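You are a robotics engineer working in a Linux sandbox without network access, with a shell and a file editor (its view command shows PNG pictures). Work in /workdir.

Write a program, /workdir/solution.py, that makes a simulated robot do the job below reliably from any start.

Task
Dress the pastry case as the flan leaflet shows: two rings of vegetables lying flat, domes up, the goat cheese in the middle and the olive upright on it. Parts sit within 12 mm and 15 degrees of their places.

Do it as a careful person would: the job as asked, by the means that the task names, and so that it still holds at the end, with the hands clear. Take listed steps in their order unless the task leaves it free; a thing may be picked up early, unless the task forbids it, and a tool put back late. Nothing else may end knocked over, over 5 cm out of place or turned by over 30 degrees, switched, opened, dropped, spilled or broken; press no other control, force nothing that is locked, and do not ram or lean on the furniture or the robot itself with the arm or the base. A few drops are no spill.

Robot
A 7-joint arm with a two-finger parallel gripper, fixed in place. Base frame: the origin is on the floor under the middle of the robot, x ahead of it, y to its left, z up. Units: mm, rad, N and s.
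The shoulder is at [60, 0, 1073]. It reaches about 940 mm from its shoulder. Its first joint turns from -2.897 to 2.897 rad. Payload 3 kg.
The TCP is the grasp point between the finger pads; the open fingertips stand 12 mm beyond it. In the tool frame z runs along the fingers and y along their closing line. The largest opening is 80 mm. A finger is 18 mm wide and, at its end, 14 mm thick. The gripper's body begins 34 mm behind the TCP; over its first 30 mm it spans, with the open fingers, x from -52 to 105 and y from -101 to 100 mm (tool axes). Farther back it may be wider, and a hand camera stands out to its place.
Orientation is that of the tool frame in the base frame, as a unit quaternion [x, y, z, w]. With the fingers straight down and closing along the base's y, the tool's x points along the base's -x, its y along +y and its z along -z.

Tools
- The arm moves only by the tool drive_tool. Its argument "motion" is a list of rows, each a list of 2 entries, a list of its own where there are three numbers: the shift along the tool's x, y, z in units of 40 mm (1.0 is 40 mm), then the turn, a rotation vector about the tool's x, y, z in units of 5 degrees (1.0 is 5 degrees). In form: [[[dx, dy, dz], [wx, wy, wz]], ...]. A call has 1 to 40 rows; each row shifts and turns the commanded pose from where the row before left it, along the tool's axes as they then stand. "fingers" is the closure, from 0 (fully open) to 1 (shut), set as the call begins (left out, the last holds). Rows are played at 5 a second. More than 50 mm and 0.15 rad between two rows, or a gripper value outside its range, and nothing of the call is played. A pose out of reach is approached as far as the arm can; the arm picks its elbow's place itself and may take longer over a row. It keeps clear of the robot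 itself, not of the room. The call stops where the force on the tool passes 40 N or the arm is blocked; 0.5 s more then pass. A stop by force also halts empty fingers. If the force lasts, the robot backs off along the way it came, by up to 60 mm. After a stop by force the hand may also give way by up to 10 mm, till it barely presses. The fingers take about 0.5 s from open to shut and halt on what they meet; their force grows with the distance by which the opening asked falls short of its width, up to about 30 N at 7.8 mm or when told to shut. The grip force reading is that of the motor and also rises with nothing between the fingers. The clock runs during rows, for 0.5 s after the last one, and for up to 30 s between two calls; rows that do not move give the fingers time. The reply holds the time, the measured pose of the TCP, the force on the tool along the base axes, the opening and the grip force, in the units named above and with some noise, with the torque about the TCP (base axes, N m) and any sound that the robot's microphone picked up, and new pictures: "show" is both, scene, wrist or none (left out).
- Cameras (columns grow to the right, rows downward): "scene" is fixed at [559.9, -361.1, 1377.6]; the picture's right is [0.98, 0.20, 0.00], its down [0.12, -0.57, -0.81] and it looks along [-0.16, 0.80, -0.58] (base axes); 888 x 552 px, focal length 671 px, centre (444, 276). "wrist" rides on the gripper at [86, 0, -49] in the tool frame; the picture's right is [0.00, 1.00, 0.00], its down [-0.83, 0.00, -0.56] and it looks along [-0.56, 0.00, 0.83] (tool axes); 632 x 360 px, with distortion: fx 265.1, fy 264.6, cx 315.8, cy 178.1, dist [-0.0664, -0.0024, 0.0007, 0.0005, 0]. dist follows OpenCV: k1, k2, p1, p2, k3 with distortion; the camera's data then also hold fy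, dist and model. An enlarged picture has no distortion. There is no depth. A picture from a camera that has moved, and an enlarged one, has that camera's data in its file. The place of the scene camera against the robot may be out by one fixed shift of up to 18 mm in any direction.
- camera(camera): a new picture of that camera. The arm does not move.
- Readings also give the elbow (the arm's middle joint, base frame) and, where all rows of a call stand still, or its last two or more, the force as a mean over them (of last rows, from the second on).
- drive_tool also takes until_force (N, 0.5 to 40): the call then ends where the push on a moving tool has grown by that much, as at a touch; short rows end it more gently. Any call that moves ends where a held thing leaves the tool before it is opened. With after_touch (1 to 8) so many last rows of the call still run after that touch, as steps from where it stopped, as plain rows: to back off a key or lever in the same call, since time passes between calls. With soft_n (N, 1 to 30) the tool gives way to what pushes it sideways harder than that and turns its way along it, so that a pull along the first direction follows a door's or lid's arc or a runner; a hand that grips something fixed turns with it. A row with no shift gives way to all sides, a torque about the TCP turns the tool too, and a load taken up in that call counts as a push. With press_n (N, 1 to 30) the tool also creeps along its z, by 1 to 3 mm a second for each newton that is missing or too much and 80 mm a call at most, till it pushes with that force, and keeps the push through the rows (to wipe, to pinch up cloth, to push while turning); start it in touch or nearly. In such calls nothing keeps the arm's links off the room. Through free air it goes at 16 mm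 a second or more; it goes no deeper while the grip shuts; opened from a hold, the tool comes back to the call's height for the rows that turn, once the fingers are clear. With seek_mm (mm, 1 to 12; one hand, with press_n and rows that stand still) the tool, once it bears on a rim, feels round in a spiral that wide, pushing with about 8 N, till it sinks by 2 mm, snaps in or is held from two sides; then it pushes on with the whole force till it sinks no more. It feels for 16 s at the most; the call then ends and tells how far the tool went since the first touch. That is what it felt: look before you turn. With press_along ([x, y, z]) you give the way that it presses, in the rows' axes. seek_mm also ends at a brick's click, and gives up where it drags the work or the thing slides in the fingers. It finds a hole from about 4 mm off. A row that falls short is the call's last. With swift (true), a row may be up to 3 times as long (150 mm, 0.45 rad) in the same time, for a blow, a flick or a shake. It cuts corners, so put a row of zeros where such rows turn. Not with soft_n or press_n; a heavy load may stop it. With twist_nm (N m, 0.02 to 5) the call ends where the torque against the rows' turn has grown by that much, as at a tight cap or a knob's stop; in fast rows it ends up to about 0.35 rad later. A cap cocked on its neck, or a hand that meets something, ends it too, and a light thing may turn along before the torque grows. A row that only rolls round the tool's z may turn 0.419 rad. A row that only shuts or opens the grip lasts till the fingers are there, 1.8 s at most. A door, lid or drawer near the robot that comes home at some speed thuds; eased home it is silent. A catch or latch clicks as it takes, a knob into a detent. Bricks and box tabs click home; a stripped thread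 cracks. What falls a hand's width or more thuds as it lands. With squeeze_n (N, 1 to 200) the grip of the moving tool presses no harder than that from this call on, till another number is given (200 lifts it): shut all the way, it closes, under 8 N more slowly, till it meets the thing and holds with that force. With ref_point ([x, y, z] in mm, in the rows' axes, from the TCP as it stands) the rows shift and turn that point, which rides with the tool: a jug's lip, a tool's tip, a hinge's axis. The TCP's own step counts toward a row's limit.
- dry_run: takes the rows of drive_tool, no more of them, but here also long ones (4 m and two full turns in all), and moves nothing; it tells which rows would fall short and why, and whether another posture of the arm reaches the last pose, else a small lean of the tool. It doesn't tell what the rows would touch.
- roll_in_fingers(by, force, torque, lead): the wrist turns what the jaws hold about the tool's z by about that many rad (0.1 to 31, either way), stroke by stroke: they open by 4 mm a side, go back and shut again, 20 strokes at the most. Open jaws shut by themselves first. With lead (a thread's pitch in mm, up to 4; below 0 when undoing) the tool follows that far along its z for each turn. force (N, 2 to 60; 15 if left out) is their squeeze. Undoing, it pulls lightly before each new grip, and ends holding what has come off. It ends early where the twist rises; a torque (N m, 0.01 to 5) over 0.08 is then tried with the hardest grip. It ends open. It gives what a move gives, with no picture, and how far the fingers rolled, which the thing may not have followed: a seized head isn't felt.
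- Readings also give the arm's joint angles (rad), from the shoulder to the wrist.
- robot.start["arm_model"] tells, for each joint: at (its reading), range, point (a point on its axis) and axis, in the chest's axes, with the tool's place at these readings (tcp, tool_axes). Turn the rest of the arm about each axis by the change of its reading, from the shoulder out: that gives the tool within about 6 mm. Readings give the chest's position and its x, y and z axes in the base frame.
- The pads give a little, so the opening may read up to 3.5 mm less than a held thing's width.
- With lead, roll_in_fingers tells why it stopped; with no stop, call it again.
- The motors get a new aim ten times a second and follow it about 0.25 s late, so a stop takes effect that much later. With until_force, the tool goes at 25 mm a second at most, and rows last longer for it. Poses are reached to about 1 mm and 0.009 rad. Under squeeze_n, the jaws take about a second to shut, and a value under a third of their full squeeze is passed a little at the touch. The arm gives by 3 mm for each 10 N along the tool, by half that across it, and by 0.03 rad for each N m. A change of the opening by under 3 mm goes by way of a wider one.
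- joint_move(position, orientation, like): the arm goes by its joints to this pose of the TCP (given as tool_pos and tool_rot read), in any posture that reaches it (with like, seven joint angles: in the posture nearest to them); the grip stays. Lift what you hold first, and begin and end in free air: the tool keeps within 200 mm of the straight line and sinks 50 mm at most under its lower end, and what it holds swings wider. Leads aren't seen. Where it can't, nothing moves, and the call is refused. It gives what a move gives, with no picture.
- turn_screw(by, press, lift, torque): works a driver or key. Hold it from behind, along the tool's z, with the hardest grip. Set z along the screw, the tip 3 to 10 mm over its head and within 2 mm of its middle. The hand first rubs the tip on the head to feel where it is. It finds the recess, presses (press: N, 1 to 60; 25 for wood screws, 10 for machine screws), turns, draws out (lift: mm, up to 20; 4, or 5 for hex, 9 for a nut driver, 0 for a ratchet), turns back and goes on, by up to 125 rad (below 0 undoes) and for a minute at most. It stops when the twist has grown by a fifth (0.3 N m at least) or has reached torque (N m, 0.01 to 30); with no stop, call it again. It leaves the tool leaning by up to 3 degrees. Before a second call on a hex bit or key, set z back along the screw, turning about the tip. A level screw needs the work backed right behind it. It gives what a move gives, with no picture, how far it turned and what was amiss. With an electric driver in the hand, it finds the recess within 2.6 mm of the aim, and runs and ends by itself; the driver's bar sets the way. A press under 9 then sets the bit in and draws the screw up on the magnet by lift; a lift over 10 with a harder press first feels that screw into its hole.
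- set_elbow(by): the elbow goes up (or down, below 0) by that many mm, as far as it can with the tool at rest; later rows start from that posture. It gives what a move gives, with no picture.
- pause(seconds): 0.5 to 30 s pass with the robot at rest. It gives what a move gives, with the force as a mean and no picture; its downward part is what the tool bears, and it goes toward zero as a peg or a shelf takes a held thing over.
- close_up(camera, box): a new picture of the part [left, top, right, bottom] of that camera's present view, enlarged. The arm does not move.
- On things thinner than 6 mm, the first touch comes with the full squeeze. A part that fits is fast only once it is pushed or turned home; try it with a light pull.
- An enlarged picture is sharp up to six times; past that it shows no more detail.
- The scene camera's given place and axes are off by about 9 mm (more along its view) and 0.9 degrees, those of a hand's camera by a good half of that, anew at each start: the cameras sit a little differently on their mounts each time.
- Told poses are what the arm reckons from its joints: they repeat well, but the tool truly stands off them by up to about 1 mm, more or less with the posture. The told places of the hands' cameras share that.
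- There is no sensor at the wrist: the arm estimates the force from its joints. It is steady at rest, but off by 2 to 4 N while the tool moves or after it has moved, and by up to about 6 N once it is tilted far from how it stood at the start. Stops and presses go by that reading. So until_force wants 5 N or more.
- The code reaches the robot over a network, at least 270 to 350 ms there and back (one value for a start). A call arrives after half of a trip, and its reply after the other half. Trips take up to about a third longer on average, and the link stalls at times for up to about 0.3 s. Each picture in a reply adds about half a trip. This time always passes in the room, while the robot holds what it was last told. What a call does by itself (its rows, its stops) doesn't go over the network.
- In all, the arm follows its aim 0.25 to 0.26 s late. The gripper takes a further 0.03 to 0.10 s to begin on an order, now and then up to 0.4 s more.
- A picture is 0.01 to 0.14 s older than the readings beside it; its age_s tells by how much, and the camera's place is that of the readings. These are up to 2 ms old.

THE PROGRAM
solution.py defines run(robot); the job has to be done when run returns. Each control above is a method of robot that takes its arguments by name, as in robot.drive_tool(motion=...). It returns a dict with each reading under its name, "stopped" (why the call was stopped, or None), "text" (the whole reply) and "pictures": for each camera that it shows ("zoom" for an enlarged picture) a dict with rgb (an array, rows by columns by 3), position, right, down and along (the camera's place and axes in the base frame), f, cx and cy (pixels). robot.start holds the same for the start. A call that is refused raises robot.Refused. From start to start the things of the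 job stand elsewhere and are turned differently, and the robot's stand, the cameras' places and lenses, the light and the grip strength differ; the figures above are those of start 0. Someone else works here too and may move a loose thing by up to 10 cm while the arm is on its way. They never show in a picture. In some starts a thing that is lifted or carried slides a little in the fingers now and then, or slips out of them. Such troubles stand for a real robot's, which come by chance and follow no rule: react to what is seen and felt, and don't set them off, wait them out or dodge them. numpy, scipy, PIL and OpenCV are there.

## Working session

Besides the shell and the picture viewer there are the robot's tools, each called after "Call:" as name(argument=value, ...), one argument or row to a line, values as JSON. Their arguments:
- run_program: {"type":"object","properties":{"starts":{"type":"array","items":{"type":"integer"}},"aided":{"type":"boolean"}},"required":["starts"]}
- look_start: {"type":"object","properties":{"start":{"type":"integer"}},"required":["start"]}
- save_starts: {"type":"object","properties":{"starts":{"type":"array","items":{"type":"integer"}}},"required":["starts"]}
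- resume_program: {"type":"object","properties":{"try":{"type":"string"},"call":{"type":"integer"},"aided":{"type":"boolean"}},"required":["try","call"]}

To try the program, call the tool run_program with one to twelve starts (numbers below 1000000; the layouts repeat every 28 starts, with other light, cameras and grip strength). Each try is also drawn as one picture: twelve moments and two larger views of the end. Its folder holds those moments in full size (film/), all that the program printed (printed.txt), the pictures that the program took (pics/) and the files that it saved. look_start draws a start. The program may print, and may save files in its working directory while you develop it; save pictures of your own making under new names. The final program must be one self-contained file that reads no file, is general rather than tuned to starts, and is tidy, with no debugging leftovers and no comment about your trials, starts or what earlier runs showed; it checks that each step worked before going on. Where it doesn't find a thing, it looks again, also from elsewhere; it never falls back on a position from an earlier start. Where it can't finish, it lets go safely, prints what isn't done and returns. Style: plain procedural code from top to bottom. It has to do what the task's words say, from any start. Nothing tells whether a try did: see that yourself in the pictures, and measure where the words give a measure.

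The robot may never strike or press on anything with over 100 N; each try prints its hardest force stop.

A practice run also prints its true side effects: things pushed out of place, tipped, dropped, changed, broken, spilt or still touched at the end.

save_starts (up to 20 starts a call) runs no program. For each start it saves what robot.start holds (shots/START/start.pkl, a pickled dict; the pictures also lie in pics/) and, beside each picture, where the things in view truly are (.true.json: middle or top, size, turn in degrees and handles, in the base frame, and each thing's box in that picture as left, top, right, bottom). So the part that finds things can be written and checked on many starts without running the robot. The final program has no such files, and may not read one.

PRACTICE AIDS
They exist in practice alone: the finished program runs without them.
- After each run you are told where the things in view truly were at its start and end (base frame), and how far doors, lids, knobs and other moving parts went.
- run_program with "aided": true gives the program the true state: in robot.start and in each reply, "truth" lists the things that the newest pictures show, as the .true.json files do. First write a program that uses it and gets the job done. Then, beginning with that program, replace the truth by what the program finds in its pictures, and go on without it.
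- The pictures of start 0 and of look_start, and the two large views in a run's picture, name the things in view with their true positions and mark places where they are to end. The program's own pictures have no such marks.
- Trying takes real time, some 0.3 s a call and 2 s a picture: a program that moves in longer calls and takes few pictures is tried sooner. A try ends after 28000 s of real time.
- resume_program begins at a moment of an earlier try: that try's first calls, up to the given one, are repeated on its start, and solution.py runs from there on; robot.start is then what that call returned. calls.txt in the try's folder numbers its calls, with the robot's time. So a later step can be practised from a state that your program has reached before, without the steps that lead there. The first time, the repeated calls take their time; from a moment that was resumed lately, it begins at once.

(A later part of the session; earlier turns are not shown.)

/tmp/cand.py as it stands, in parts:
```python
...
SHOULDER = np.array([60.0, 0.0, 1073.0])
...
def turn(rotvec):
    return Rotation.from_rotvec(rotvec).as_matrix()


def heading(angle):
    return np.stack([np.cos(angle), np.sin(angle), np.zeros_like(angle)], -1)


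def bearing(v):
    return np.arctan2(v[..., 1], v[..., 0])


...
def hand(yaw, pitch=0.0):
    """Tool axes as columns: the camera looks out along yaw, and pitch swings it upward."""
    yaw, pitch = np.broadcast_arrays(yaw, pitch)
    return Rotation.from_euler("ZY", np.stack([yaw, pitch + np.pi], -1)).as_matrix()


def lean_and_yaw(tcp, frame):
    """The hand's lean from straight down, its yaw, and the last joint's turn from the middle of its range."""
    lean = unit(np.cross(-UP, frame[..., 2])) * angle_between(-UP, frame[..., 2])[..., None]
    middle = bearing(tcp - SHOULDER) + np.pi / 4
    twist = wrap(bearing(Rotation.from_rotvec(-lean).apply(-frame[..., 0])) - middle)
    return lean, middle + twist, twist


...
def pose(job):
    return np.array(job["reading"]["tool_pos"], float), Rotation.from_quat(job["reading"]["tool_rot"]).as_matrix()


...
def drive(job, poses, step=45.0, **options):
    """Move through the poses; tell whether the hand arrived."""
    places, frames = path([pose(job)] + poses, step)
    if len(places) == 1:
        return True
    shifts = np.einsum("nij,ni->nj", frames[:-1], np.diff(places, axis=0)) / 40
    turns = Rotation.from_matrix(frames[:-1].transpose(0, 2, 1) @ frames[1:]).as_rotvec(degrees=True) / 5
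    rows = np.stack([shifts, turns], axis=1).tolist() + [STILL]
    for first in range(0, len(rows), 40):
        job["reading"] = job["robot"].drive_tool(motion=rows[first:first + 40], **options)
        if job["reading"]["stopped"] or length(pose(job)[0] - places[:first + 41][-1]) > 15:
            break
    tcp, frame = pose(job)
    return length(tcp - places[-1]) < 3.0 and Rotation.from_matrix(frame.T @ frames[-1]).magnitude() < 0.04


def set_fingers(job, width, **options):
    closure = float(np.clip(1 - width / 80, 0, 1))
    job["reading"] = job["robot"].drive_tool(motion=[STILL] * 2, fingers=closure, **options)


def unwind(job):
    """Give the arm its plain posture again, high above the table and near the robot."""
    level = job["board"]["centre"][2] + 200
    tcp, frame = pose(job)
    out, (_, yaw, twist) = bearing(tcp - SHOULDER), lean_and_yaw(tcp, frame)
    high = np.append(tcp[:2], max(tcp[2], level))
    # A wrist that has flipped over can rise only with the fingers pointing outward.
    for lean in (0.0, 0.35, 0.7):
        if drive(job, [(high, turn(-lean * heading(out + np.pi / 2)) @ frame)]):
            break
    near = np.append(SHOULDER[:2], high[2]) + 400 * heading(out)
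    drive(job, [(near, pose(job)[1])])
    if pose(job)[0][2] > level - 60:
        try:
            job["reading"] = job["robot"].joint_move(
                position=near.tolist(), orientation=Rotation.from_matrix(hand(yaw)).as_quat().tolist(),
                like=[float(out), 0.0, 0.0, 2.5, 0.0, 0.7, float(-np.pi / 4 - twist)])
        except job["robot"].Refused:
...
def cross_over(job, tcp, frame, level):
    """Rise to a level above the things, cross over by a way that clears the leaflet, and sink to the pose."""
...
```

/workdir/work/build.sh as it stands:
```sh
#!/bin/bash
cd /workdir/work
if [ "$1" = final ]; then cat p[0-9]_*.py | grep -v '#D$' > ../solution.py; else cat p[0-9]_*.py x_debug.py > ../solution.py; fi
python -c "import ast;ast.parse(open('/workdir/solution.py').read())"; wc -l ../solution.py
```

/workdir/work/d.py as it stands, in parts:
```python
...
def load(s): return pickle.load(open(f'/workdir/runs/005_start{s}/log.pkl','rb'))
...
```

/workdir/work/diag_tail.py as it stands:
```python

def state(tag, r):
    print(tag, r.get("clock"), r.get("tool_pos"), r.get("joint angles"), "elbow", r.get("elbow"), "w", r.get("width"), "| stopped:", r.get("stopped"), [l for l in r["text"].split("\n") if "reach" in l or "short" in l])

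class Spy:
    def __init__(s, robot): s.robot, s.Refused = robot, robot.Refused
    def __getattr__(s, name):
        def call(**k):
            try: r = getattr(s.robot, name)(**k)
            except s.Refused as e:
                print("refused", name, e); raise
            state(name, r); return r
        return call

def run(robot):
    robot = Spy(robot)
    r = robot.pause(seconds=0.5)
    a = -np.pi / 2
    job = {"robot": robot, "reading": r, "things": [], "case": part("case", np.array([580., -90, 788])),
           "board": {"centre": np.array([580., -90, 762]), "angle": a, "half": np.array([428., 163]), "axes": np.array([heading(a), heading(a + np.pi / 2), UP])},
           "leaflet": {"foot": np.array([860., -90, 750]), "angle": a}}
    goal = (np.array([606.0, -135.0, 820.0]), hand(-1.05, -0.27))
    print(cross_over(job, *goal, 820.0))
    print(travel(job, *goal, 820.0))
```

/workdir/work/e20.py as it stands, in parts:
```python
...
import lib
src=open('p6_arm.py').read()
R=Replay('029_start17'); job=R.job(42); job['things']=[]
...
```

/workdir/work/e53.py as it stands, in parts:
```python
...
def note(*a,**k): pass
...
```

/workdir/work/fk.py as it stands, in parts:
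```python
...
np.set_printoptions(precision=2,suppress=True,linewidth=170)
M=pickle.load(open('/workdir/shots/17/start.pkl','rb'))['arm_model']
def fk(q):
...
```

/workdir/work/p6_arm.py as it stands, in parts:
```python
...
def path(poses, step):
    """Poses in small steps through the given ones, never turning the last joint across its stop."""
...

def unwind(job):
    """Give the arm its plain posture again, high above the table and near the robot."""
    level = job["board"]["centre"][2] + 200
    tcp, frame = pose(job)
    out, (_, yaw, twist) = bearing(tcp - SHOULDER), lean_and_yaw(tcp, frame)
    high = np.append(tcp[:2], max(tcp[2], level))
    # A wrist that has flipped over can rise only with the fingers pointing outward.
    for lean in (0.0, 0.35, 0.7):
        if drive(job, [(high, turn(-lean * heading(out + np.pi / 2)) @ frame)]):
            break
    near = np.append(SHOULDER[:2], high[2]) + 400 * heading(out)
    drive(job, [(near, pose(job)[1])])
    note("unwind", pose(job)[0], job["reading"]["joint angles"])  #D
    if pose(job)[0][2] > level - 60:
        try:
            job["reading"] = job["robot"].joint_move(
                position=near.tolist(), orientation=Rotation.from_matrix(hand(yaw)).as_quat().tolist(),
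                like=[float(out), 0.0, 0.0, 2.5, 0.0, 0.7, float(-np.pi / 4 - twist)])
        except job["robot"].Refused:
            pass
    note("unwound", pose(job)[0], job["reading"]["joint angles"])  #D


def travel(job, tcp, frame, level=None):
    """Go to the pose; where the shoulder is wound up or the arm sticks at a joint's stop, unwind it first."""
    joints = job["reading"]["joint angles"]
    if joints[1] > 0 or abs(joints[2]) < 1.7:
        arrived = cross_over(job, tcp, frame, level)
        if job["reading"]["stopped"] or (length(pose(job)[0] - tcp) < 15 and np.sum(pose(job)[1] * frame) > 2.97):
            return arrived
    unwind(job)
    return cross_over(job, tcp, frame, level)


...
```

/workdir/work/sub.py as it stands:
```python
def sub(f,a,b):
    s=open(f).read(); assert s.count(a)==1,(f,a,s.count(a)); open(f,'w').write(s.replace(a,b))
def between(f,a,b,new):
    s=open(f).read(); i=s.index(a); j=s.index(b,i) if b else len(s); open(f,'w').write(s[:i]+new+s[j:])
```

```bash
cd /workdir/work; python - <<'E'
s=open('diag_tail.py').read()
s=s[:s.index('    print(cross_over')]+'''    tcp, frame = pose(job)
    out, (_, yaw, twist) = bearing(tcp - SHOULDER), lean_and_yaw(tcp, frame)
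    high = np.append(tcp[:2], 962.0)
    drive(job, [(high, turn(-0.35 * heading(out + np.pi / 2)) @ frame)])
    q0 = job["reading"]["joint angles"]
    def jm(tag, p, F, like):
        print(tag, end=" ")
        try:
            job["reading"] = robot.joint_move(position=[float(v) for v in p], orientation=Rotation.from_matrix(F).as_quat().tolist(), **({"like": [float(v) for v in like]} if like is not None else {}))
            return True
        except robot.Refused:
            return False
    p0, F0 = pose(job)
    for tag, rad, z, tw in (("same", 400, 962, twist), ("far", 500, 962, twist), ("high", 400, 1080, twist), ("farhigh", 500, 1080, twist), ("mid", 450, 1020, 0.0), ("keep7", 450, 1020, -2.5)):
        p = np.append(SHOULDER[:2], z) + rad * heading(out)
        if jm(tag, p, hand(out + np.pi / 4 + tw), [out, 0, 0, 2.5, 0, 0.9, -np.pi / 4 - tw]):
            if not jm("back", p0, F0, q0):
                break
    if job["reading"]["joint angles"][5] < 0:
        q = job["reading"]["joint angles"]
        tcp, frame = pose(job)
        drive(job, [(tcp, frame @ turn((0.4 - q[5]) * np.array([np.sin(q[6]), np.cos(q[6]), 0])))])
        p = np.append(SHOULDER[:2], 962) + 400 * heading(out)
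        jm("after bend", p, hand(yaw), [out, 0, 0, 2.5, 0, 0.9, -np.pi / 4 - twist])
    print(cross_over(job, *goal, 820.0))
'''
open('diag_tail2.py','w').write(s)
E
sed '/^def run(robot):/,$d' /tmp/cand.py > ../solution.py; cat diag_tail2.py >> ../solution.py
```

```text
(no output)
```

Call:
resume_program(
  try="030_start26",
  call=329,
)

```text
start 26: the program ran to its end; ended at 715 s after 11 calls; force stops 0; side effects: sun mushroom is still touched; picture: runs/034_start26/film.png
truly, at the start (base frame, mm): pastry case middle [580.0, -90.0, 775.0], turned -90.0 degrees; tomato half middle [484.0, 92.0, 772.0], turned -84.0 degrees; courgette round middle [464.0, 198.0, 770.0], turned 48.0 degrees; aubergine round middle [433.0, -312.0, 770.0], turned -175.0 degrees; tomato half middle [545.0, 109.0, 772.0], turned -6.0 degrees; courgette round middle [618.0, 116.0, 770.0], turned 106.0 degrees; aubergine round middle [774.0, -220.0, 758.0], turned -150.0 degrees; tomato half middle [770.0, -70.0, 760.0], turned -86.0 degrees; courgette round middle [778.0, 84.0, 758.0], turned 3.0 degrees; aubergine round middle [757.0, -305.0, 766.0], turned 157.0 degrees; tomato half middle [770.0, 14.0, 760.0], turned -13.0 degrees; courgette round middle [697.0, 106.0, 770.0], turned 69.0 degrees; aubergine round middle [563.0, -404.0, 770.0], turned -5.0 degrees; onion round middle [538.0, -519.0, 770.0], turned -76.0 degrees; mushroom cap middle [401.0, 160.0, 765.0], turned 95.0 degrees; onion round middle [622.0, -475.0, 770.0], turned 120.0 degrees
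truly, at the end (base frame, mm): pastry case middle [580.0, -90.0, 775.0], turned -90.0 degrees; tomato half middle [484.0, -90.0, 781.0], turned -147.0 degrees; courgette round middle [529.0, -9.0, 779.0], turned 126.0 degrees; aubergine round middle [502.0, -42.0, 779.0], turned 112.0 degrees; tomato half middle [578.0, 6.0, 781.0], turned 39.0 degrees; courgette round middle [661.0, -41.0, 779.0], turned -176.0 degrees; aubergine round middle [658.0, -138.0, 779.0], turned -163.0 degrees; tomato half middle [580.0, -185.0, 781.0], turned -26.0 degrees; courgette round middle [498.0, -139.0, 779.0], turned -84.0 degrees; aubergine round middle [625.0, -11.0, 779.0], turned -101.0 degrees; tomato half middle [676.0, -89.0, 781.0], turned -13.0 degrees; courgette round middle [627.0, -173.0, 779.0], turned 4.0 degrees; aubergine round middle [537.0, -169.0, 779.0], turned -13.0 degrees; onion round middle [554.0, -133.0, 779.0], turned 12.0 degrees; mushroom cap middle [464.0, 67.0, 940.0], turned 76.0 degrees; onion round middle [554.0, -46.0, 779.0], turned 85.0 degrees
pause 707.4 [445.1, 89.9, 815.9] [-2.018, -0.627, 2.012, 2.527, -1.667, -0.578, 2.089] elbow [220.1, 161.2, 1308.1] w 32.2 | stopped: None []
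drive_tool 709.5 [444.4, 89.8, 961.4] [-0.904, -0.356, 0.806, 2.777, -1.649, -0.408, 1.908] elbow [72.0, 81.1, 1389.0] w 32.2 | stopped: None []
same refused joint_move it found no way there; nothing moved
far refused joint_move it found no way there; nothing moved
high refused joint_move it found no way there; nothing moved
farhigh refused joint_move it found no way there; nothing moved
mid refused joint_move it found no way there; nothing moved
keep7 refused joint_move it found no way there; nothing moved
drive_tool 712.9 [444.3, 89.1, 960.7] [-1.182, -0.63, 1.11, 2.749, -1.637, -0.576, 2.066] elbow [68.8, 172.9, 1350.1] w 32.2 | stopped: None ['out of reach, approached as far as the arm can: row 2 (row 2: joint 6, 7 at its end (1 is at the shoulder); short by 1.0 mm and 0.105 rad)']
after bend refused joint_move it found no way there; nothing moved
drive_tool 714.4 [459.8, 66.6, 946.1] [-1.353, -0.597, 1.23, 2.71, -1.613, -0.569, 2.063] elbow [102.9, 167.9, 1349.9] w 32.2 | stopped: None ['out of reach, approached as far as the arm can: row 1 (row 1: joint 6, 7 at its end (1 is at the shoulder); short by 9.0 mm and 0.035 rad)']
False
```

```bash
cd /workdir/work; python - <<'E'
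s=open('diag_tail2.py').read()
s=s[:s.index('    p0, F0 = pose(job)')]+'''    M = MODEL
    def fk(q):
        p = np.array(M["tcp"]); A = np.array(M["tool_axes"]).T
        for i in range(6, -1, -1):
            r = turn(np.array(M["axis"][i]) * (q[i] - M["at"][i])); o = np.array(M["point"][i])
            p = o + r @ (p - o); A = r @ A
        return p + [0, 0, 1073], A
    plain = [out, -0.28, 0, 2.68, 0, 0.73, -np.pi / 4 - twist]
    for tag, change in (("tiny", {5: -0.3}), ("q7", {6: 0.3}), ("q6", {5: 0.5}), ("q5", {4: 0.0}), ("q13", {0: out, 2: 0.0}), ("q7", {6: 0.3}), ("q6", {5: 0.5}), ("q5", {4: 0.0})):
        q = list(job["reading"]["joint angles"])
        if all(abs(q[i] - v) < 0.05 for i, v in change.items()):
            continue
        for i, v in change.items():
            q[i] = v
        jm(tag + str(fk(q)[0].round()), *fk(q), q)
        if tag != "tiny" and jm("plain", *fk(plain), plain):
            break
    print(cross_over(job, *goal, 820.0))
'''
import pickle
s+='\nMODEL = %r\n'%pickle.load(open('/workdir/shots/17/start.pkl','rb'))['arm_model']
open('diag_tail3.py','w').write(s)
E
sed '/^def run(robot):/,$d' /tmp/cand.py > ../solution.py; cat diag_tail3.py >> ../solution.py
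```

```text
(no output)
```

Call:
resume_program(
  try="030_start26",
  call=329,
)

```text
start 26: the program ran to its end; ended at 720 s after 8 calls; force stops 0; side effects: sun mushroom is still touched; picture: runs/035_start26/film.png
truly, at the start (base frame, mm): pastry case middle [580.0, -90.0, 775.0], turned -90.0 degrees; tomato half middle [484.0, 92.0, 772.0], turned -84.0 degrees; courgette round middle [464.0, 198.0, 770.0], turned 48.0 degrees; aubergine round middle [433.0, -312.0, 770.0], turned -175.0 degrees; tomato half middle [545.0, 109.0, 772.0], turned -6.0 degrees; courgette round middle [618.0, 116.0, 770.0], turned 106.0 degrees; aubergine round middle [774.0, -220.0, 758.0], turned -150.0 degrees; tomato half middle [770.0, -70.0, 760.0], turned -86.0 degrees; courgette round middle [778.0, 84.0, 758.0], turned 3.0 degrees; aubergine round middle [757.0, -305.0, 766.0], turned 157.0 degrees; tomato half middle [770.0, 14.0, 760.0], turned -13.0 degrees; courgette round middle [697.0, 106.0, 770.0], turned 69.0 degrees; aubergine round middle [563.0, -404.0, 770.0], turned -5.0 degrees; onion round middle [538.0, -519.0, 770.0], turned -76.0 degrees; mushroom cap middle [401.0, 160.0, 765.0], turned 95.0 degrees; onion round middle [622.0, -475.0, 770.0], turned 120.0 degrees
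truly, at the end (base frame, mm): pastry case middle [580.0, -90.0, 775.0], turned -90.0 degrees; tomato half middle [484.0, -90.0, 781.0], turned -147.0 degrees; courgette round middle [529.0, -9.0, 779.0], turned 126.0 degrees; aubergine round middle [502.0, -42.0, 779.0], turned 112.0 degrees; courgette round middle [661.0, -41.0, 779.0], turned -176.0 degrees; aubergine round middle [658.0, -138.0, 779.0], turned -163.0 degrees; tomato half middle [580.0, -185.0, 781.0], turned -26.0 degrees; courgette round middle [498.0, -139.0, 779.0], turned -84.0 degrees; aubergine round middle [625.0, -11.0, 779.0], turned -101.0 degrees; tomato half middle [676.0, -89.0, 781.0], turned -13.0 degrees; courgette round middle [627.0, -173.0, 779.0], turned 4.0 degrees; aubergine round middle [537.0, -169.0, 779.0], turned -13.0 degrees; onion round middle [554.0, -133.0, 779.0], turned 12.0 degrees; mushroom cap middle [607.0, -138.0, 814.0], turned 30.0 degrees; onion round middle [554.0, -46.0, 779.0], turned 85.0 degrees; onion round middle [632.0, -90.0, 779.0], turned -96.0 degrees
pause 707.4 [445.1, 89.9, 815.9] [-2.018, -0.627, 2.012, 2.527, -1.667, -0.578, 2.089] elbow [220.1, 161.2, 1308.1] w 32.2 | stopped: None []
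drive_tool 709.5 [444.7, 89.7, 961.6] [-0.918, -0.356, 0.82, 2.765, -1.681, -0.412, 1.939] elbow [73.0, 82.1, 1389.0] w 32.2 | stopped: None []
tiny[453.  67. 954.] joint_move 710.7 [453.3, 67.8, 953.0] [-0.922, -0.36, 0.822, 2.779, -1.637, -0.304, 1.894] elbow [72.8, 82.9, 1389.1] w 32.2 | stopped: None []
q7[453.  67. 953.] refused joint_move it found no way there; nothing moved
plain refused joint_move it found no way there; nothing moved
q6[ 469. -108.  961.] joint_move 713.6 [469.5, -107.9, 960.8] [-0.871, -0.34, 0.771, 2.779, -1.639, 0.522, 1.883] elbow [71.9, 74.9, 1390.9] w 32.2 | stopped: None []
plain joint_move 716.9 [451.7, 91.7, 965.5] [0.223, -0.279, 0.007, 2.681, 0.003, 0.73, 0.412] elbow [51.9, -0.9, 1399.1] w 32.2 | stopped: None []
drive_tool 719.5 [605.5, -136.1, 820.7] [0.014, 0.445, -0.253, 2.278, -0.353, 0.264, 1.183] elbow [268.0, -18.0, 1324.0] w 32.2 | stopped: None []
True
```

```bash
cd /workdir/work; python - <<'E'
from sub import sub, between
between('p6_arm.py','def unwind(job):','def travel(job','''def pose_at(job, joints):
    """The tool's pose at these joint angles."""
    model = job["robot"].start["arm_model"]
    tcp, frame = np.array(model["tcp"]), np.array(model["tool_axes"]).T
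    for angle, at, point, axis in reversed(list(zip(joints, model["at"], model["point"], model["axis"]))):
        swing = turn(np.multiply(axis, angle - at))
        tcp, frame = point + swing @ (tcp - point), swing @ frame
    return tcp + job["reading"]["chest position"], frame


def change_posture(job, tcp, frame, joints):
    """Go to the pose in the posture nearest to these joint angles; where the arm finds no way, it stays."""
    try:
        job["reading"] = job["robot"].joint_move(position=tcp.tolist(), like=[float(angle) for angle in joints],
                                                 orientation=Rotation.from_matrix(frame).as_quat().tolist())
    except job["robot"].Refused:
        pass


def unwind(job):
    """Give the arm its plain posture again, high above the table and near the robot."""
    tcp, frame = pose(job)
    out, (_, yaw, twist) = bearing(tcp - SHOULDER), lean_and_yaw(tcp, frame)
    level = job["board"]["centre"][2] + 220
    high = np.append(tcp[:2], max(tcp[2], level))
    # A wrist that has bent over backward can rise only with the fingers pointing outward.
    for lean in (0.0, 0.35, 0.7):
        if drive(job, [(high, turn(-lean * heading(out + np.pi / 2)) @ frame)]):
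            break
    near = np.append(SHOULDER[:2], high[2]) + 400 * heading(out)
    drive(job, [(near, pose(job)[1])])
    note("unwind", pose(job)[0], job["reading"]["joint angles"])  #D
    if pose(job)[0][2] < level - 60:
        return
    joints = list(job["reading"]["joint angles"])
    if joints[5] < 0.4:
        joints[5] = 0.5
        change_posture(job, *pose_at(job, joints), joints)
    change_posture(job, near, hand(yaw), [out, -0.3, 0.0, 2.6, 0.0, 0.8, -np.pi / 4 - twist])
    note("unwound", pose(job)[0], job["reading"]["joint angles"])  #D


''')
s=open('diag_tail.py').read()
import pickle
s=s.replace('s.robot, s.Refused = robot, robot.Refused','s.robot, s.Refused, s.start = robot, robot.Refused, {"arm_model": MODEL}')
s=s[:s.index('    print(cross_over')]+'''    print(travel(job, *goal, 820.0))
    print("-- far and leaned")
    print(travel(job, np.array([800., -380, 830]), hand(2.7, 0.55)))
    unwind(job)
    print("-- out of reach")
    print(travel(job, np.array([560., 800, 900]), hand(1.0)))
    print("-- near and leaned outward")
    print(travel(job, np.array([400., 160, 850]), hand(0.07, -0.5)))
    print(travel(job, *goal, 820.0))
'''+'\nMODEL = %r\n'%pickle.load(open('/workdir/shots/17/start.pkl','rb'))['arm_model']
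s=s.replace("np.array([560., 800, 900]), hand(1.0)","np.array([820., -480, 900]), hand(-0.5)")
open('diag_tail4.py','w').write(s)
E
./build.sh final; cp ../solution.py /tmp/cand.py; sed '/^def run(robot):/,$d' /tmp/cand.py > ../solution.py; cat diag_tail4.py >> ../solution.py; python - <<'E'
import pickle,glob,numpy as np,sys
sys.path.insert(0,'/workdir'); import solution as S
worst=0
for f in glob.glob('/workdir/runs/026_*/log.pkl'):
    st,log=pickle.load(open(f,'rb'))
    class R: start=st
    for n,k,r in log[::25]:
        if 'joint angles' in r:
            p,F=S.pose_at({'robot':R,'reading':r},r['joint angles']); worst=max(worst,np.linalg.norm(p-r['tool_pos']))
print('worst FK error',worst)
E
```

```text
1608 ../solution.py
worst FK error 1.6529016526402531
```

Call:
resume_program(
  try="030_start26",
  call=329,
)

```text
start 26: the program ran to its end; ended at 763 s after 26 calls; force stops 0; side effects: sun mushroom is still touched; picture: runs/036_start26/film.png
truly, at the start (base frame, mm): pastry case middle [580.0, -90.0, 775.0], turned -90.0 degrees; tomato half middle [484.0, 92.0, 772.0], turned -84.0 degrees; courgette round middle [464.0, 198.0, 770.0], turned 48.0 degrees; aubergine round middle [433.0, -312.0, 770.0], turned -175.0 degrees; tomato half middle [545.0, 109.0, 772.0], turned -6.0 degrees; courgette round middle [618.0, 116.0, 770.0], turned 106.0 degrees; aubergine round middle [774.0, -220.0, 758.0], turned -150.0 degrees; tomato half middle [770.0, -70.0, 760.0], turned -86.0 degrees; courgette round middle [778.0, 84.0, 758.0], turned 3.0 degrees; aubergine round middle [757.0, -305.0, 766.0], turned 157.0 degrees; tomato half middle [770.0, 14.0, 760.0], turned -13.0 degrees; courgette round middle [697.0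, 106.0, 770.0], turned 69.0 degrees; aubergine round middle [563.0, -404.0, 770.0], turned -5.0 degrees; onion round middle [538.0, -519.0, 770.0], turned -76.0 degrees; mushroom cap middle [401.0, 160.0, 765.0], turned 95.0 degrees; onion round middle [622.0, -475.0, 770.0], turned 120.0 degrees
truly, at the end (base frame, mm): pastry case middle [580.0, -90.0, 775.0], turned -90.0 degrees; tomato half middle [484.0, -90.0, 781.0], turned -147.0 degrees; courgette round middle [529.0, -9.0, 779.0], turned 126.0 degrees; aubergine round middle [502.0, -42.0, 779.0], turned 112.0 degrees; courgette round middle [661.0, -41.0, 779.0], turned -176.0 degrees; aubergine round middle [658.0, -138.0, 779.0], turned -163.0 degrees; tomato half middle [580.0, -185.0, 781.0], turned -26.0 degrees; courgette round middle [498.0, -139.0, 779.0], turned -84.0 degrees; aubergine round middle [625.0, -11.0, 779.0], turned -101.0 degrees; tomato half middle [676.0, -89.0, 781.0], turned -13.0 degrees; courgette round middle [627.0, -173.0, 779.0], turned 4.0 degrees; aubergine round middle [537.0, -169.0, 779.0], turned -13.0 degrees; onion round middle [554.0, -133.0, 779.0], turned 12.0 degrees; mushroom cap middle [609.0, -137.0, 812.0], turned 31.0 degrees; onion round middle [554.0, -46.0, 779.0], turned 85.0 degrees; mushroom cap middle [543.0, 275.0, 771.0], turned -5.0 degrees
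its end (1 is at the shoulder); short by 30.0 mm and 0.017 rad)']
joint_move 724.4 [315.2, -41.8, 832.8] [-2.649, 0.227, 2.323, 3.021, -0.059, 0.504, -1.618] elbow [73.9, -61.0, 1394.0] w 32.2 | stopped: None []
refused joint_move it found no way there; nothing moved
drive_tool 729.8 [799.2, -381.7, 831.1] [-0.939, 1.182, 0.649, 1.22, -1.059, 0.457, -2.63] elbow [287.9, -225.9, 1132.1] w 32.2 | stopped: None []
True
drive_tool 731.7 [798.6, -382.3, 982.3] [-1.037, 0.962, 0.815, 1.297, -0.941, 0.649, -2.719] elbow [260.0, -220.0, 1207.0] w 32.2 | stopped: None []
drive_tool 735.0 [416.1, -182.8, 982.2] [-2.817, 0.689, 2.08, 2.866, -1.436, 0.414, -2.183] elbow [-77.9, -123.0, 1341.8] w 32.2 | stopped: None []
refused joint_move it found no way there; nothing moved
-- out of reach
drive_tool 740.9 [758.4, -433.6, 913.0] [-0.726, 1.274, 0.576, 0.522, -0.552, 1.34, -0.435] elbow [330.9, -181.0, 1099.2] w 32.2 | stopped: None ['out of reach, approached as far as the arm can: row 23 (row 23: the arm is stretched; short by 19.0 mm and 0.122 rad)']
drive_tool 742.3 [756.7, -433.1, 959.1] [-0.672, 1.215, 0.415, 0.473, -0.386, 1.4, -0.473] elbow [333.1, -175.1, 1112.0] w 32.2 | stopped: None ['out of reach, approached as far as the arm can: row 2 (row 2: the arm is stretched; short by 23.0 mm and 0.0 rad)']
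drive_tool 744.2 [758.4, -433.2, 981.5] [-0.88, 0.824, 0.457, 1.288, -0.464, 0.686, -0.314] elbow [268.0, -194.2, 1234.0] w 32.2 | stopped: None []
drive_tool 747.2 [399.4, -211.2, 984.0] [-0.927, -0.48, 0.518, 2.909, 0.7, 0.279, -1.033] elbow [42.9, 90.0, 1386.1] w 32.2 | stopped: None []
joint_move 748.6 [383.8, -175.5, 953.8] [-0.946, -0.483, 0.536, 2.906, 0.709, 0.508, -1.038] elbow [45.0, 93.0, 1385.9] w 32.2 | stopped: None []
joint_move 750.7 [399.6, -210.7, 981.9] [-0.593, -0.318, 0.038, 2.663, 0.021, 0.794, -0.562] elbow [45.0, 13.8, 1399.0] w 32.2 | stopped: None []
drive_tool 754.0 [740.6, -431.2, 915.0] [-0.56, 1.225, -0.012, 0.508, 0.012, 1.408, -0.154] elbow [335.0, -173.8, 1103.0] w 32.2 | stopped: None ['out of reach, approached as far as the arm can: row 10 (row 10: the arm is stretched; short by 11.0 mm and 0.017 rad)']
False
-- near and leaned outward
drive_tool 759.0 [398.9, 159.7, 851.0] [0.019, 0.234, 0.752, 2.915, 0.935, -0.579, -0.291] elbow [191.1, 58.8, 1365.9] w 32.2 | stopped: None []
True
drive_tool 763.0 [607.4, -134.3, 819.1] [0.754, 0.726, -0.869, 2.22, 0.84, 0.398, 0.328] elbow [285.0, 125.0, 1274.2] w 32.2 | stopped: None []
True
```

```bash
cd /workdir; cp /tmp/solution_0620.py /workdir/solution.py; head -c 6000 runs/036_start26/printed.txt; echo; cat work/p6_arm.py
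```

```text
pause 707.4 [445.1, 89.9, 815.9] [-2.018, -0.627, 2.012, 2.527, -1.667, -0.578, 2.089] elbow [220.1, 161.2, 1308.1] w 32.2 | stopped: None []
drive_tool 708.5 [444.8, 89.1, 824.6] [-1.99, -0.604, 1.976, 2.539, -1.679, -0.576, 2.091] elbow [213.0, 158.1, 1314.0] w 32.2 | stopped: None ['out of reach, approached as far as the arm can: row 1 (row 1: joint 6, 7 at its end (1 is at the shoulder); short by 33.0 mm and 0.017 rad)']
drive_tool 710.4 [444.0, 89.9, 981.9] [-1.077, -0.503, 0.953, 2.716, -1.756, -0.571, 2.08] elbow [66.8, 128.9, 1373.1] w 32.2 | stopped: None []
drive_tool 711.6 [449.4, 90.5, 982.2] [-1.107, -0.496, 0.984, 2.7, -1.752, -0.571, 2.084] elbow [72.0, 129.0, 1373.0] w 32.2 | stopped: None []
refused joint_move it found no way there; nothing moved
refused joint_move it found no way there; nothing moved
drive_tool 713.4 [461.0, 73.2, 967.7] [-1.272, -0.468, 1.112, 2.674, -1.724, -0.571, 2.077] elbow [97.9, 127.0, 1372.1] w 32.2 | stopped: None ['out of reach, approached as far as the arm can: row 1 (row 1: joint 6, 7 at its end (1 is at the shoulder); short by 10.0 mm and 0.052 rad)']
False
-- far and leaned
drive_tool 716.9 [636.7, -160.6, 900.9] [-2.859, -0.642, 2.283, 1.941, -1.808, -0.572, 0.394] elbow [301.1, 4.9, 1294.1] w 32.2 | stopped: None ['out of reach, approached as far as the arm can: row 13 (row 13: joint 1, 6 at its end (1 is at the shoulder); short by 14.0 mm and 0.07 rad)']
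drive_tool 718.1 [636.2, -159.8, 951.8] [-2.852, -0.539, 2.297, 1.869, -2.096, -0.571, 0.668] elbow [277.8, 0.9, 1315.9] w 32.2 | stopped: None ['out of reach, approached as far as the arm can: row 2 (row 2: joint 1, 6 at its end (1 is at the shoulder); short by 31.0 mm and 0.017 rad)']
drive_tool 719.9 [636.2, -160.6, 981.6] [-2.672, -0.393, 2.175, 2.391, -0.82, -0.565, -0.679] elbow [237.0, 14.0, 1347.0] w 32.2 | stopped: None []
drive_tool 721.9 [474.4, -115.2, 983.1] [-2.759, 0.206, 2.464, 3.023, 0.03, -0.576, -1.677] elbow [77.0, -48.9, 1395.0] w 32.2 | stopped: None ['out of reach, approached as far as the arm can: row 5 (row 5: joint 4, 6 at its end (1 is at the shoulder); short by 30.0 mm and 0.017 rad)']
joint_move 724.4 [315.2, -41.8, 832.8] [-2.649, 0.227, 2.323, 3.021, -0.059, 0.504, -1.618] elbow [73.9, -61.0, 1394.0] w 32.2 | stopped: None []
refused joint_move it found no way there; nothing moved
drive_tool 729.8 [799.2, -381.7, 831.1] [-0.939, 1.182, 0.649, 1.22, -1.059, 0.457, -2.63] elbow [287.9, -225.9, 1132.1] w 32.2 | stopped: None []
True
drive_tool 731.7 [798.6, -382.3, 982.3] [-1.037, 0.962, 0.815, 1.297, -0.941, 0.649, -2.719] elbow [260.0, -220.0, 1207.0] w 32.2 | stopped: None []
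drive_tool 735.0 [416.1, -182.8, 982.2] [-2.817, 0.689, 2.08, 2.866, -1.436, 0.414, -2.183] elbow [-77.9, -123.0, 1341.8] w 32.2 | stopped: None []
refused joint_move it found no way there; nothing moved
-- out of reach
drive_tool 740.9 [758.4, -433.6, 913.0] [-0.726, 1.274, 0.576, 0.522, -0.552, 1.34, -0.435] elbow [330.9, -181.0, 1099.2] w 32.2 | stopped: None ['out of reach, approached as far as the arm can: row 23 (row 23: the arm is stretched; short by 19.0 mm and 0.122 rad)']
drive_tool 742.3 [756.7, -433.1, 959.1] [-0.672, 1.215, 0.415, 0.473, -0.386, 1.4, -0.473] elbow [333.1, -175.1, 1112.0] w 32.2 | stopped: None ['out of reach, approached as far as the arm can: row 2 (row 2: the arm is stretched; short by 23.0 mm and 0.0 rad)']
drive_tool 744.2 [758.4, -433.2, 981.5] [-0.88, 0.824, 0.457, 1.288, -0.464, 0.686, -0.314] elbow [268.0, -194.2, 1234.0] w 32.2 | stopped: None []
drive_tool 747.2 [399.4, -211.2, 984.0] [-0.927, -0.48, 0.518, 2.909, 0.7, 0.279, -1.033] elbow [42.9, 90.0, 1386.1] w 32.2 | stopped: None []
joint_move 748.6 [383.8, -175.5, 953.8] [-0.946, -0.483, 0.536, 2.906, 0.709, 0.508, -1.038] elbow [45.0, 93.0, 1385.9] w 32.2 | stopped: None []
joint_move 750.7 [399.6, -210.7, 981.9] [-0.593, -0.318, 0.038, 2.663, 0.021, 0.794, -0.562] elbow [45.0, 13.8, 1399.0] w 32.2 | stopped: None []
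drive_tool 754.0 [740.6, -431.2, 915.0] [-0.56, 1.225, -0.012, 0.508, 0.012, 1.408, -0.154] elbow [335.0, -173.8, 1103.0] w 32.2 | stopped: None ['out of reach, approached as far as the arm can: row 10 (row 10: the arm is stretched; short by 11.0 mm and 0.017 rad)']
False
-- near and leaned outward
drive_tool 759.0 [398.9, 159.7, 851.0] [0.019, 0.234, 0.752, 2.915, 0.935, -0.579, -0.291] elbow [191.1, 58.8, 1365.9] w 32.2 | stopped: None []
True
drive_tool 763.0 [607.4, -134.3, 819.1] [0.754, 0.726, -0.869, 2.22, 0.84, 0.398, 0.328] elbow [285.0, 125.0, 1274.2] w 32.2 | stopped: None []
True



# ---------------------------------------------------------------- the hand and its room to move

def hand(yaw, pitch=0.0):
    """Tool axes as columns: the camera looks out along yaw, and pitch swings it upward."""
    yaw, pitch = np.broadcast_arrays(yaw, pitch)
    return Rotation.from_euler("ZY", np.stack([yaw, pitch + np.pi], -1)).as_matrix()


def lean_and_yaw(tcp, frame):
    """The hand's lean from straight down, its yaw, and the last joint's turn from the middle of its range."""
    lean = unit(np.cross(-UP, frame[..., 2])) * angle_between(-UP, frame[..., 2])[..., None]
    middle = bearing(tcp - SHOULDER) + np.pi / 4
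    twist = wrap(bearing(Rotation.from_rotvec(-lean).apply(-frame[..., 0])) - middle)
    return lean, middle + twist, twist


def wrist(tcp, frame):
    """The centres of the arm's last two joints."""
    last = tcp - 207 * frame[..., 2]
    return last, last + 88 * unit(np.cross(frame[..., 2], np.cross(SHOULDER - last, frame[..., 2])))


def strain(tcp, frame):
    """0 for an easy pose, rising to 1 at the limit of the arm's reach or of its last two joints."""
    reach = wrist(tcp, frame)[1] - SHOULDER
    span = length(reach)
    droop = np.arccos(np.clip((span ** 2 + FOREARM ** 2 - UPPER_ARM ** 2) / (2 * span * FOREARM), -1, 1))
    forearm = np.arcsin(reach[..., 2] / span) - droop
    pointing = np.arctan2(frame[..., 2, 2], np.sum(frame[..., 2] * heading(bearing(reach)), axis=-1))
    return np.max([ramp(span, 680, 712), ramp(wrap(pointing - forearm), 0.1, 0.33),
                   ramp(abs(lean_and_yaw(tcp, frame)[2]), 2.1, 2.55)], axis=0)


def hand_points(tcp, frame, width):
    """Points on the hand for each of several poses, and the room that each point needs."""
    tips = [(x, y, z) for z, xs in ((12, (-5.5, 0, 5.5)), (10.5, (-8, 8)), (7, (-9, -4, 4, 9)), (1, (-9, 0, 9)))
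            for x in xs for y in (0, 5, 10, 15)]
    shanks = [(x, y, z) for z, ys in ((-6, (0, 15)), (-15, (8, 21)), (-24, (14, 26))) for x in (-9, 9) for y in ys]
    fingers = np.array(tips + shanks, float)
    body = [(x, y, -37) for x in (-20, 20) for y in np.linspace(-101, 101, 11)]
    body += [(x, y, z) for x, z in ((-27, -100), (27, -100)) for y in (-101, 101)]
    body += [(x, y, z) for x, z in ((-54, -46), (-54, -85), (98, -49), (113, -71), (76, -64)) for y in (-14, 0, 14)]
    spread = np.broadcast_to(width, len(tcp))[:, None, None] / 2 * np.array([0, 1, 0])
    local = np.concatenate([fingers + spread, (fingers + spread) * [1, -1, 1], body + 0 * spread], axis=1)
    joints = np.stack([tcp - 125 * frame[..., 2], *wrist(tcp, frame)], axis=1)
    points = np.concatenate([tcp[:, None] + local @ frame.transpose(0, 2, 1), joints], axis=1)
    return points, np.concatenate([np.zeros(2 * len(fingers)), np.full(len(body), 2.0), [48, 62, 66]])


def upright_distance(job, points):
    """Distance from the leaflet and from whatever may stand beyond the table's ends."""
    board, leaflet = job["board"], job["leaflet"]
    distance = board["half"][0] + 200 - abs((points - board["centre"]) @ board["axes"][0])
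    offset = points - leaflet["foot"]
    face = UP * np.sin(LEAFLET_LEAN) - heading(leaflet["angle"] + np.pi / 2) * np.cos(LEAFLET_LEAN)
    beside = abs(offset @ heading(leaflet["angle"])) - LEAFLET_WIDTH / 2 - 20
    return np.minimum(distance, np.max([offset @ face, beside, offset[..., 2] - 275], axis=0) - 12)


def clearance(job, points, needs, things, most):
    """For each set of points, the least height over the ground and the least gap to anything else, up to most."""
    needs = np.broadcast_to(needs, points.shape[:2])
    over = points[..., 2] - ground(job, points, 3.0) - needs
    gap = np.minimum(upright_distance(job, points) - needs, most)
    low = over < most + 45
    spots = points[low]
    if len(spots):
        nearest = solid_distance(spots, job["case"]["centre"], UP, CASE_WALL)
        for thing in things:
            close = np.all(abs(spots[:, :2] - thing["centre"][:2]) < 25 + most + needs[low, None], axis=1)
            nearest[close] = np.minimum(nearest[close], thing_distance(spots[close], thing))
        gap[low] = np.minimum(gap[low], nearest - needs[low])
    return over.min(axis=1), gap.min(axis=1)


# ---------------------------------------------------------------- moving

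def pose(job):
    return np.array(job["reading"]["tool_pos"], float), Rotation.from_quat(job["reading"]["tool_rot"]).as_matrix()


def path(poses, step):
    """Poses in small steps through the given ones, never turning the last joint across its stop."""
    places, frames = [poses[0][0]], [poses[0][1]]
    for start, end in zip(poses, poses[1:]):
        (lean, yaw, _), (next_lean, next_yaw, _) = lean_and_yaw(*start), lean_and_yaw(*end)
        rows = max(length(end[0] - start[0]) / step, np.hypot(length(next_lean - lean), next_yaw - yaw) / 0.125)
        for t in np.linspace(0, 1, int(np.ceil(rows - 1e-6)) + 1)[1:]:
            places.append(start[0] + t * (end[0] - start[0]))
            frames.append(turn(lean + t * (next_lean - lean)) @ hand(yaw + t * (next_yaw - yaw)))
    return np.array(places), np.array(frames)


def drive(job, poses, step=45.0, **options):
    """Move through the poses; tell whether the hand arrived."""
    places, frames = path([pose(job)] + poses, step)
    if len(places) == 1:
        return True
    shifts = np.einsum("nij,ni->nj", frames[:-1], np.diff(places, axis=0)) / 40
    turns = Rotation.from_matrix(frames[:-1].transpose(0, 2, 1) @ frames[1:]).as_rotvec(degrees=True) / 5
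    rows = np.stack([shifts, turns], axis=1).tolist() + [STILL]
    for first in range(0, len(rows), 40):
        job["reading"] = job["robot"].drive_tool(motion=rows[first:first + 40], **options)
        if job["reading"]["stopped"] or length(pose(job)[0] - places[:first + 41][-1]) > 15:
            break
    tcp, frame = pose(job)
    note("drive", len(rows), tcp - places[-1], job["reading"]["stopped"]) if job["reading"]["stopped"] or length(tcp - places[-1]) > 2 else 0  #D
    return length(tcp - places[-1]) < 3.0 and Rotation.from_matrix(frame.T @ frames[-1]).magnitude() < 0.04


def set_fingers(job, width, **options):
    closure = float(np.clip(1 - width / 80, 0, 1))
    job["reading"] = job["robot"].drive_tool(motion=[STILL] * 2, fingers=closure, **options)


def pose_at(job, joints):
    """The tool's pose at these joint angles."""
    model = job["robot"].start["arm_model"]
    tcp, frame = np.array(model["tcp"]), np.array(model["tool_axes"]).T
    for angle, at, point, axis in reversed(list(zip(joints, model["at"], model["point"], model["axis"]))):
        swing = turn(np.multiply(axis, angle - at))
        tcp, frame = point + swing @ (tcp - point), swing @ frame
    return tcp + job["reading"]["chest position"], frame


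def change_posture(job, tcp, frame, joints):
    """Go to the pose in the posture nearest to these joint angles; where the arm finds no way, it stays."""
    try:
        job["reading"] = job["robot"].joint_move(position=tcp.tolist(), like=[float(angle) for angle in joints],
                                                 orientation=Rotation.from_matrix(frame).as_quat().tolist())
    except job["robot"].Refused:
        pass


def unwind(job):
    """Give the arm its plain posture again, high above the table and near the robot."""
    tcp, frame = pose(job)
    out, (_, yaw, twist) = bearing(tcp - SHOULDER), lean_and_yaw(tcp, frame)
    level = job["board"]["centre"][2] + 220
    high = np.append(tcp[:2], max(tcp[2], level))
    # A wrist that has bent over backward can rise only with the fingers pointing outward.
    for lean in (0.0, 0.35, 0.7):
        if drive(job, [(high, turn(-lean * heading(out + np.pi / 2)) @ frame)]):
            break
    near = np.append(SHOULDER[:2], high[2]) + 400 * heading(out)
    drive(job, [(near, pose(job)[1])])
    note("unwind", pose(job)[0], job["reading"]["joint angles"])  #D
    if pose(job)[0][2] < level - 60:
        return
    joints = list(job["reading"]["joint angles"])
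    if joints[5] < 0.4:
        joints[5] = 0.5
        change_posture(job, *pose_at(job, joints), joints)
    change_posture(job, near, hand(yaw), [out, -0.3, 0.0, 2.6, 0.0, 0.8, -np.pi / 4 - twist])
    note("unwound", pose(job)[0], job["reading"]["joint angles"])  #D


def travel(job, tcp, frame, level=None):
    """Go to the pose; where the shoulder is wound up or the arm sticks at a joint's stop, unwind it first."""
    joints = job["reading"]["joint angles"]
    if joints[1] > 0 or abs(joints[2]) < 1.7:
        arrived = cross_over(job, tcp, frame, level)
        if job["reading"]["stopped"] or (length(pose(job)[0] - tcp) < 15 and np.sum(pose(job)[1] * frame) > 2.97):
            return arrived
    unwind(job)
    return cross_over(job, tcp, frame, level)


def cross_over(job, tcp, frame, level):
    """Rise to a level above the things, cross over by a way that clears the leaflet, and sink to the pose."""
    start, now = pose(job)
    if level is None:
        level = job["board"]["centre"][2] + 75
    ends = [(np.append(place[:2], max(place[2], level)), axes) for place, axes in ((start, now), (tcp, frame))]
    routes = []
    for back, up in ((0, 0), (0, 30), (50, 0), (100, 20), (160, 60), (220, 150)):
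        detour = [(place - back * heading(bearing(place)) + up * UP, axes) for place, axes in ends]
        route = [ends[0], *(detour if back or up else ()), ends[1]]
        places, frames = path(route, 20.0)
        points, needs = hand_points(places, frames, job["reading"]["width"])
        room = np.min(clearance(job, points, needs, job["things"], 8.0))
        overreach = np.any(strain(places, frames)[1:-1] >= 1)
        routes.append((min(room, 6.0) - 3 * overreach - (back + up) / 200, route))
        if routes[-1][0] >= 6.0:
            break
    return drive(job, max(routes, key=lambda entry: entry[0])[1] + [(tcp, frame)])


def snap(job):
    """A view from the hand camera."""
    picture = job["robot"].camera(camera="wrist")["pictures"]["wrist"]
    axes = np.array([picture["right"], picture["down"], picture["along"]])
    frame = Rotation.from_matrix(axes.T @ CAMERA_AXES).as_matrix()
    view = make_view(picture, (picture["position"] - frame @ CAMERA_AT, frame), job["reading"]["width"])
    view["rgb"] *= job["gains"]
    aim_view(view, job["mount"])
    if "leaflet" in job:
        view["job"] = job
    return view


def look(job, spot, height, yaw, slant=0.0, pitch=0.0):
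    """View a spot from this height, as nearly as the arm can with this yaw, pitch and slant of the sight line."""
    yaws, pitches, aims = combinations(yaw + np.arange(-12, 12) * np.pi / 12, pitch + np.arange(-4, 5) * 0.15,
                                       np.arange(0.2, 0.7, 0.075))
    frames = hand(yaws, pitches)
    sight = heading(yaws) * np.sin(aims - pitches)[:, None] - UP * np.cos(aims - pitches)[:, None]
    places = spot + sight * height / sight[:, 2:] - frames @ CAMERA_AT
    cost = (0.5 * abs(wrap(yaws - yaw)) + abs(pitches - pitch) + 1.5 * abs(aims - pitches - slant)
            + 0.5 * strain(places, frames) + 9 * (strain(places, frames) > 0.8))
    room = np.min(clearance(job, *hand_points(places, frames, 80.0), job["things"], 20.0), axis=0)
    best = np.argmin(cost - room / 4)
    travel(job, places[best], frames[best])
    return snap(job)
```

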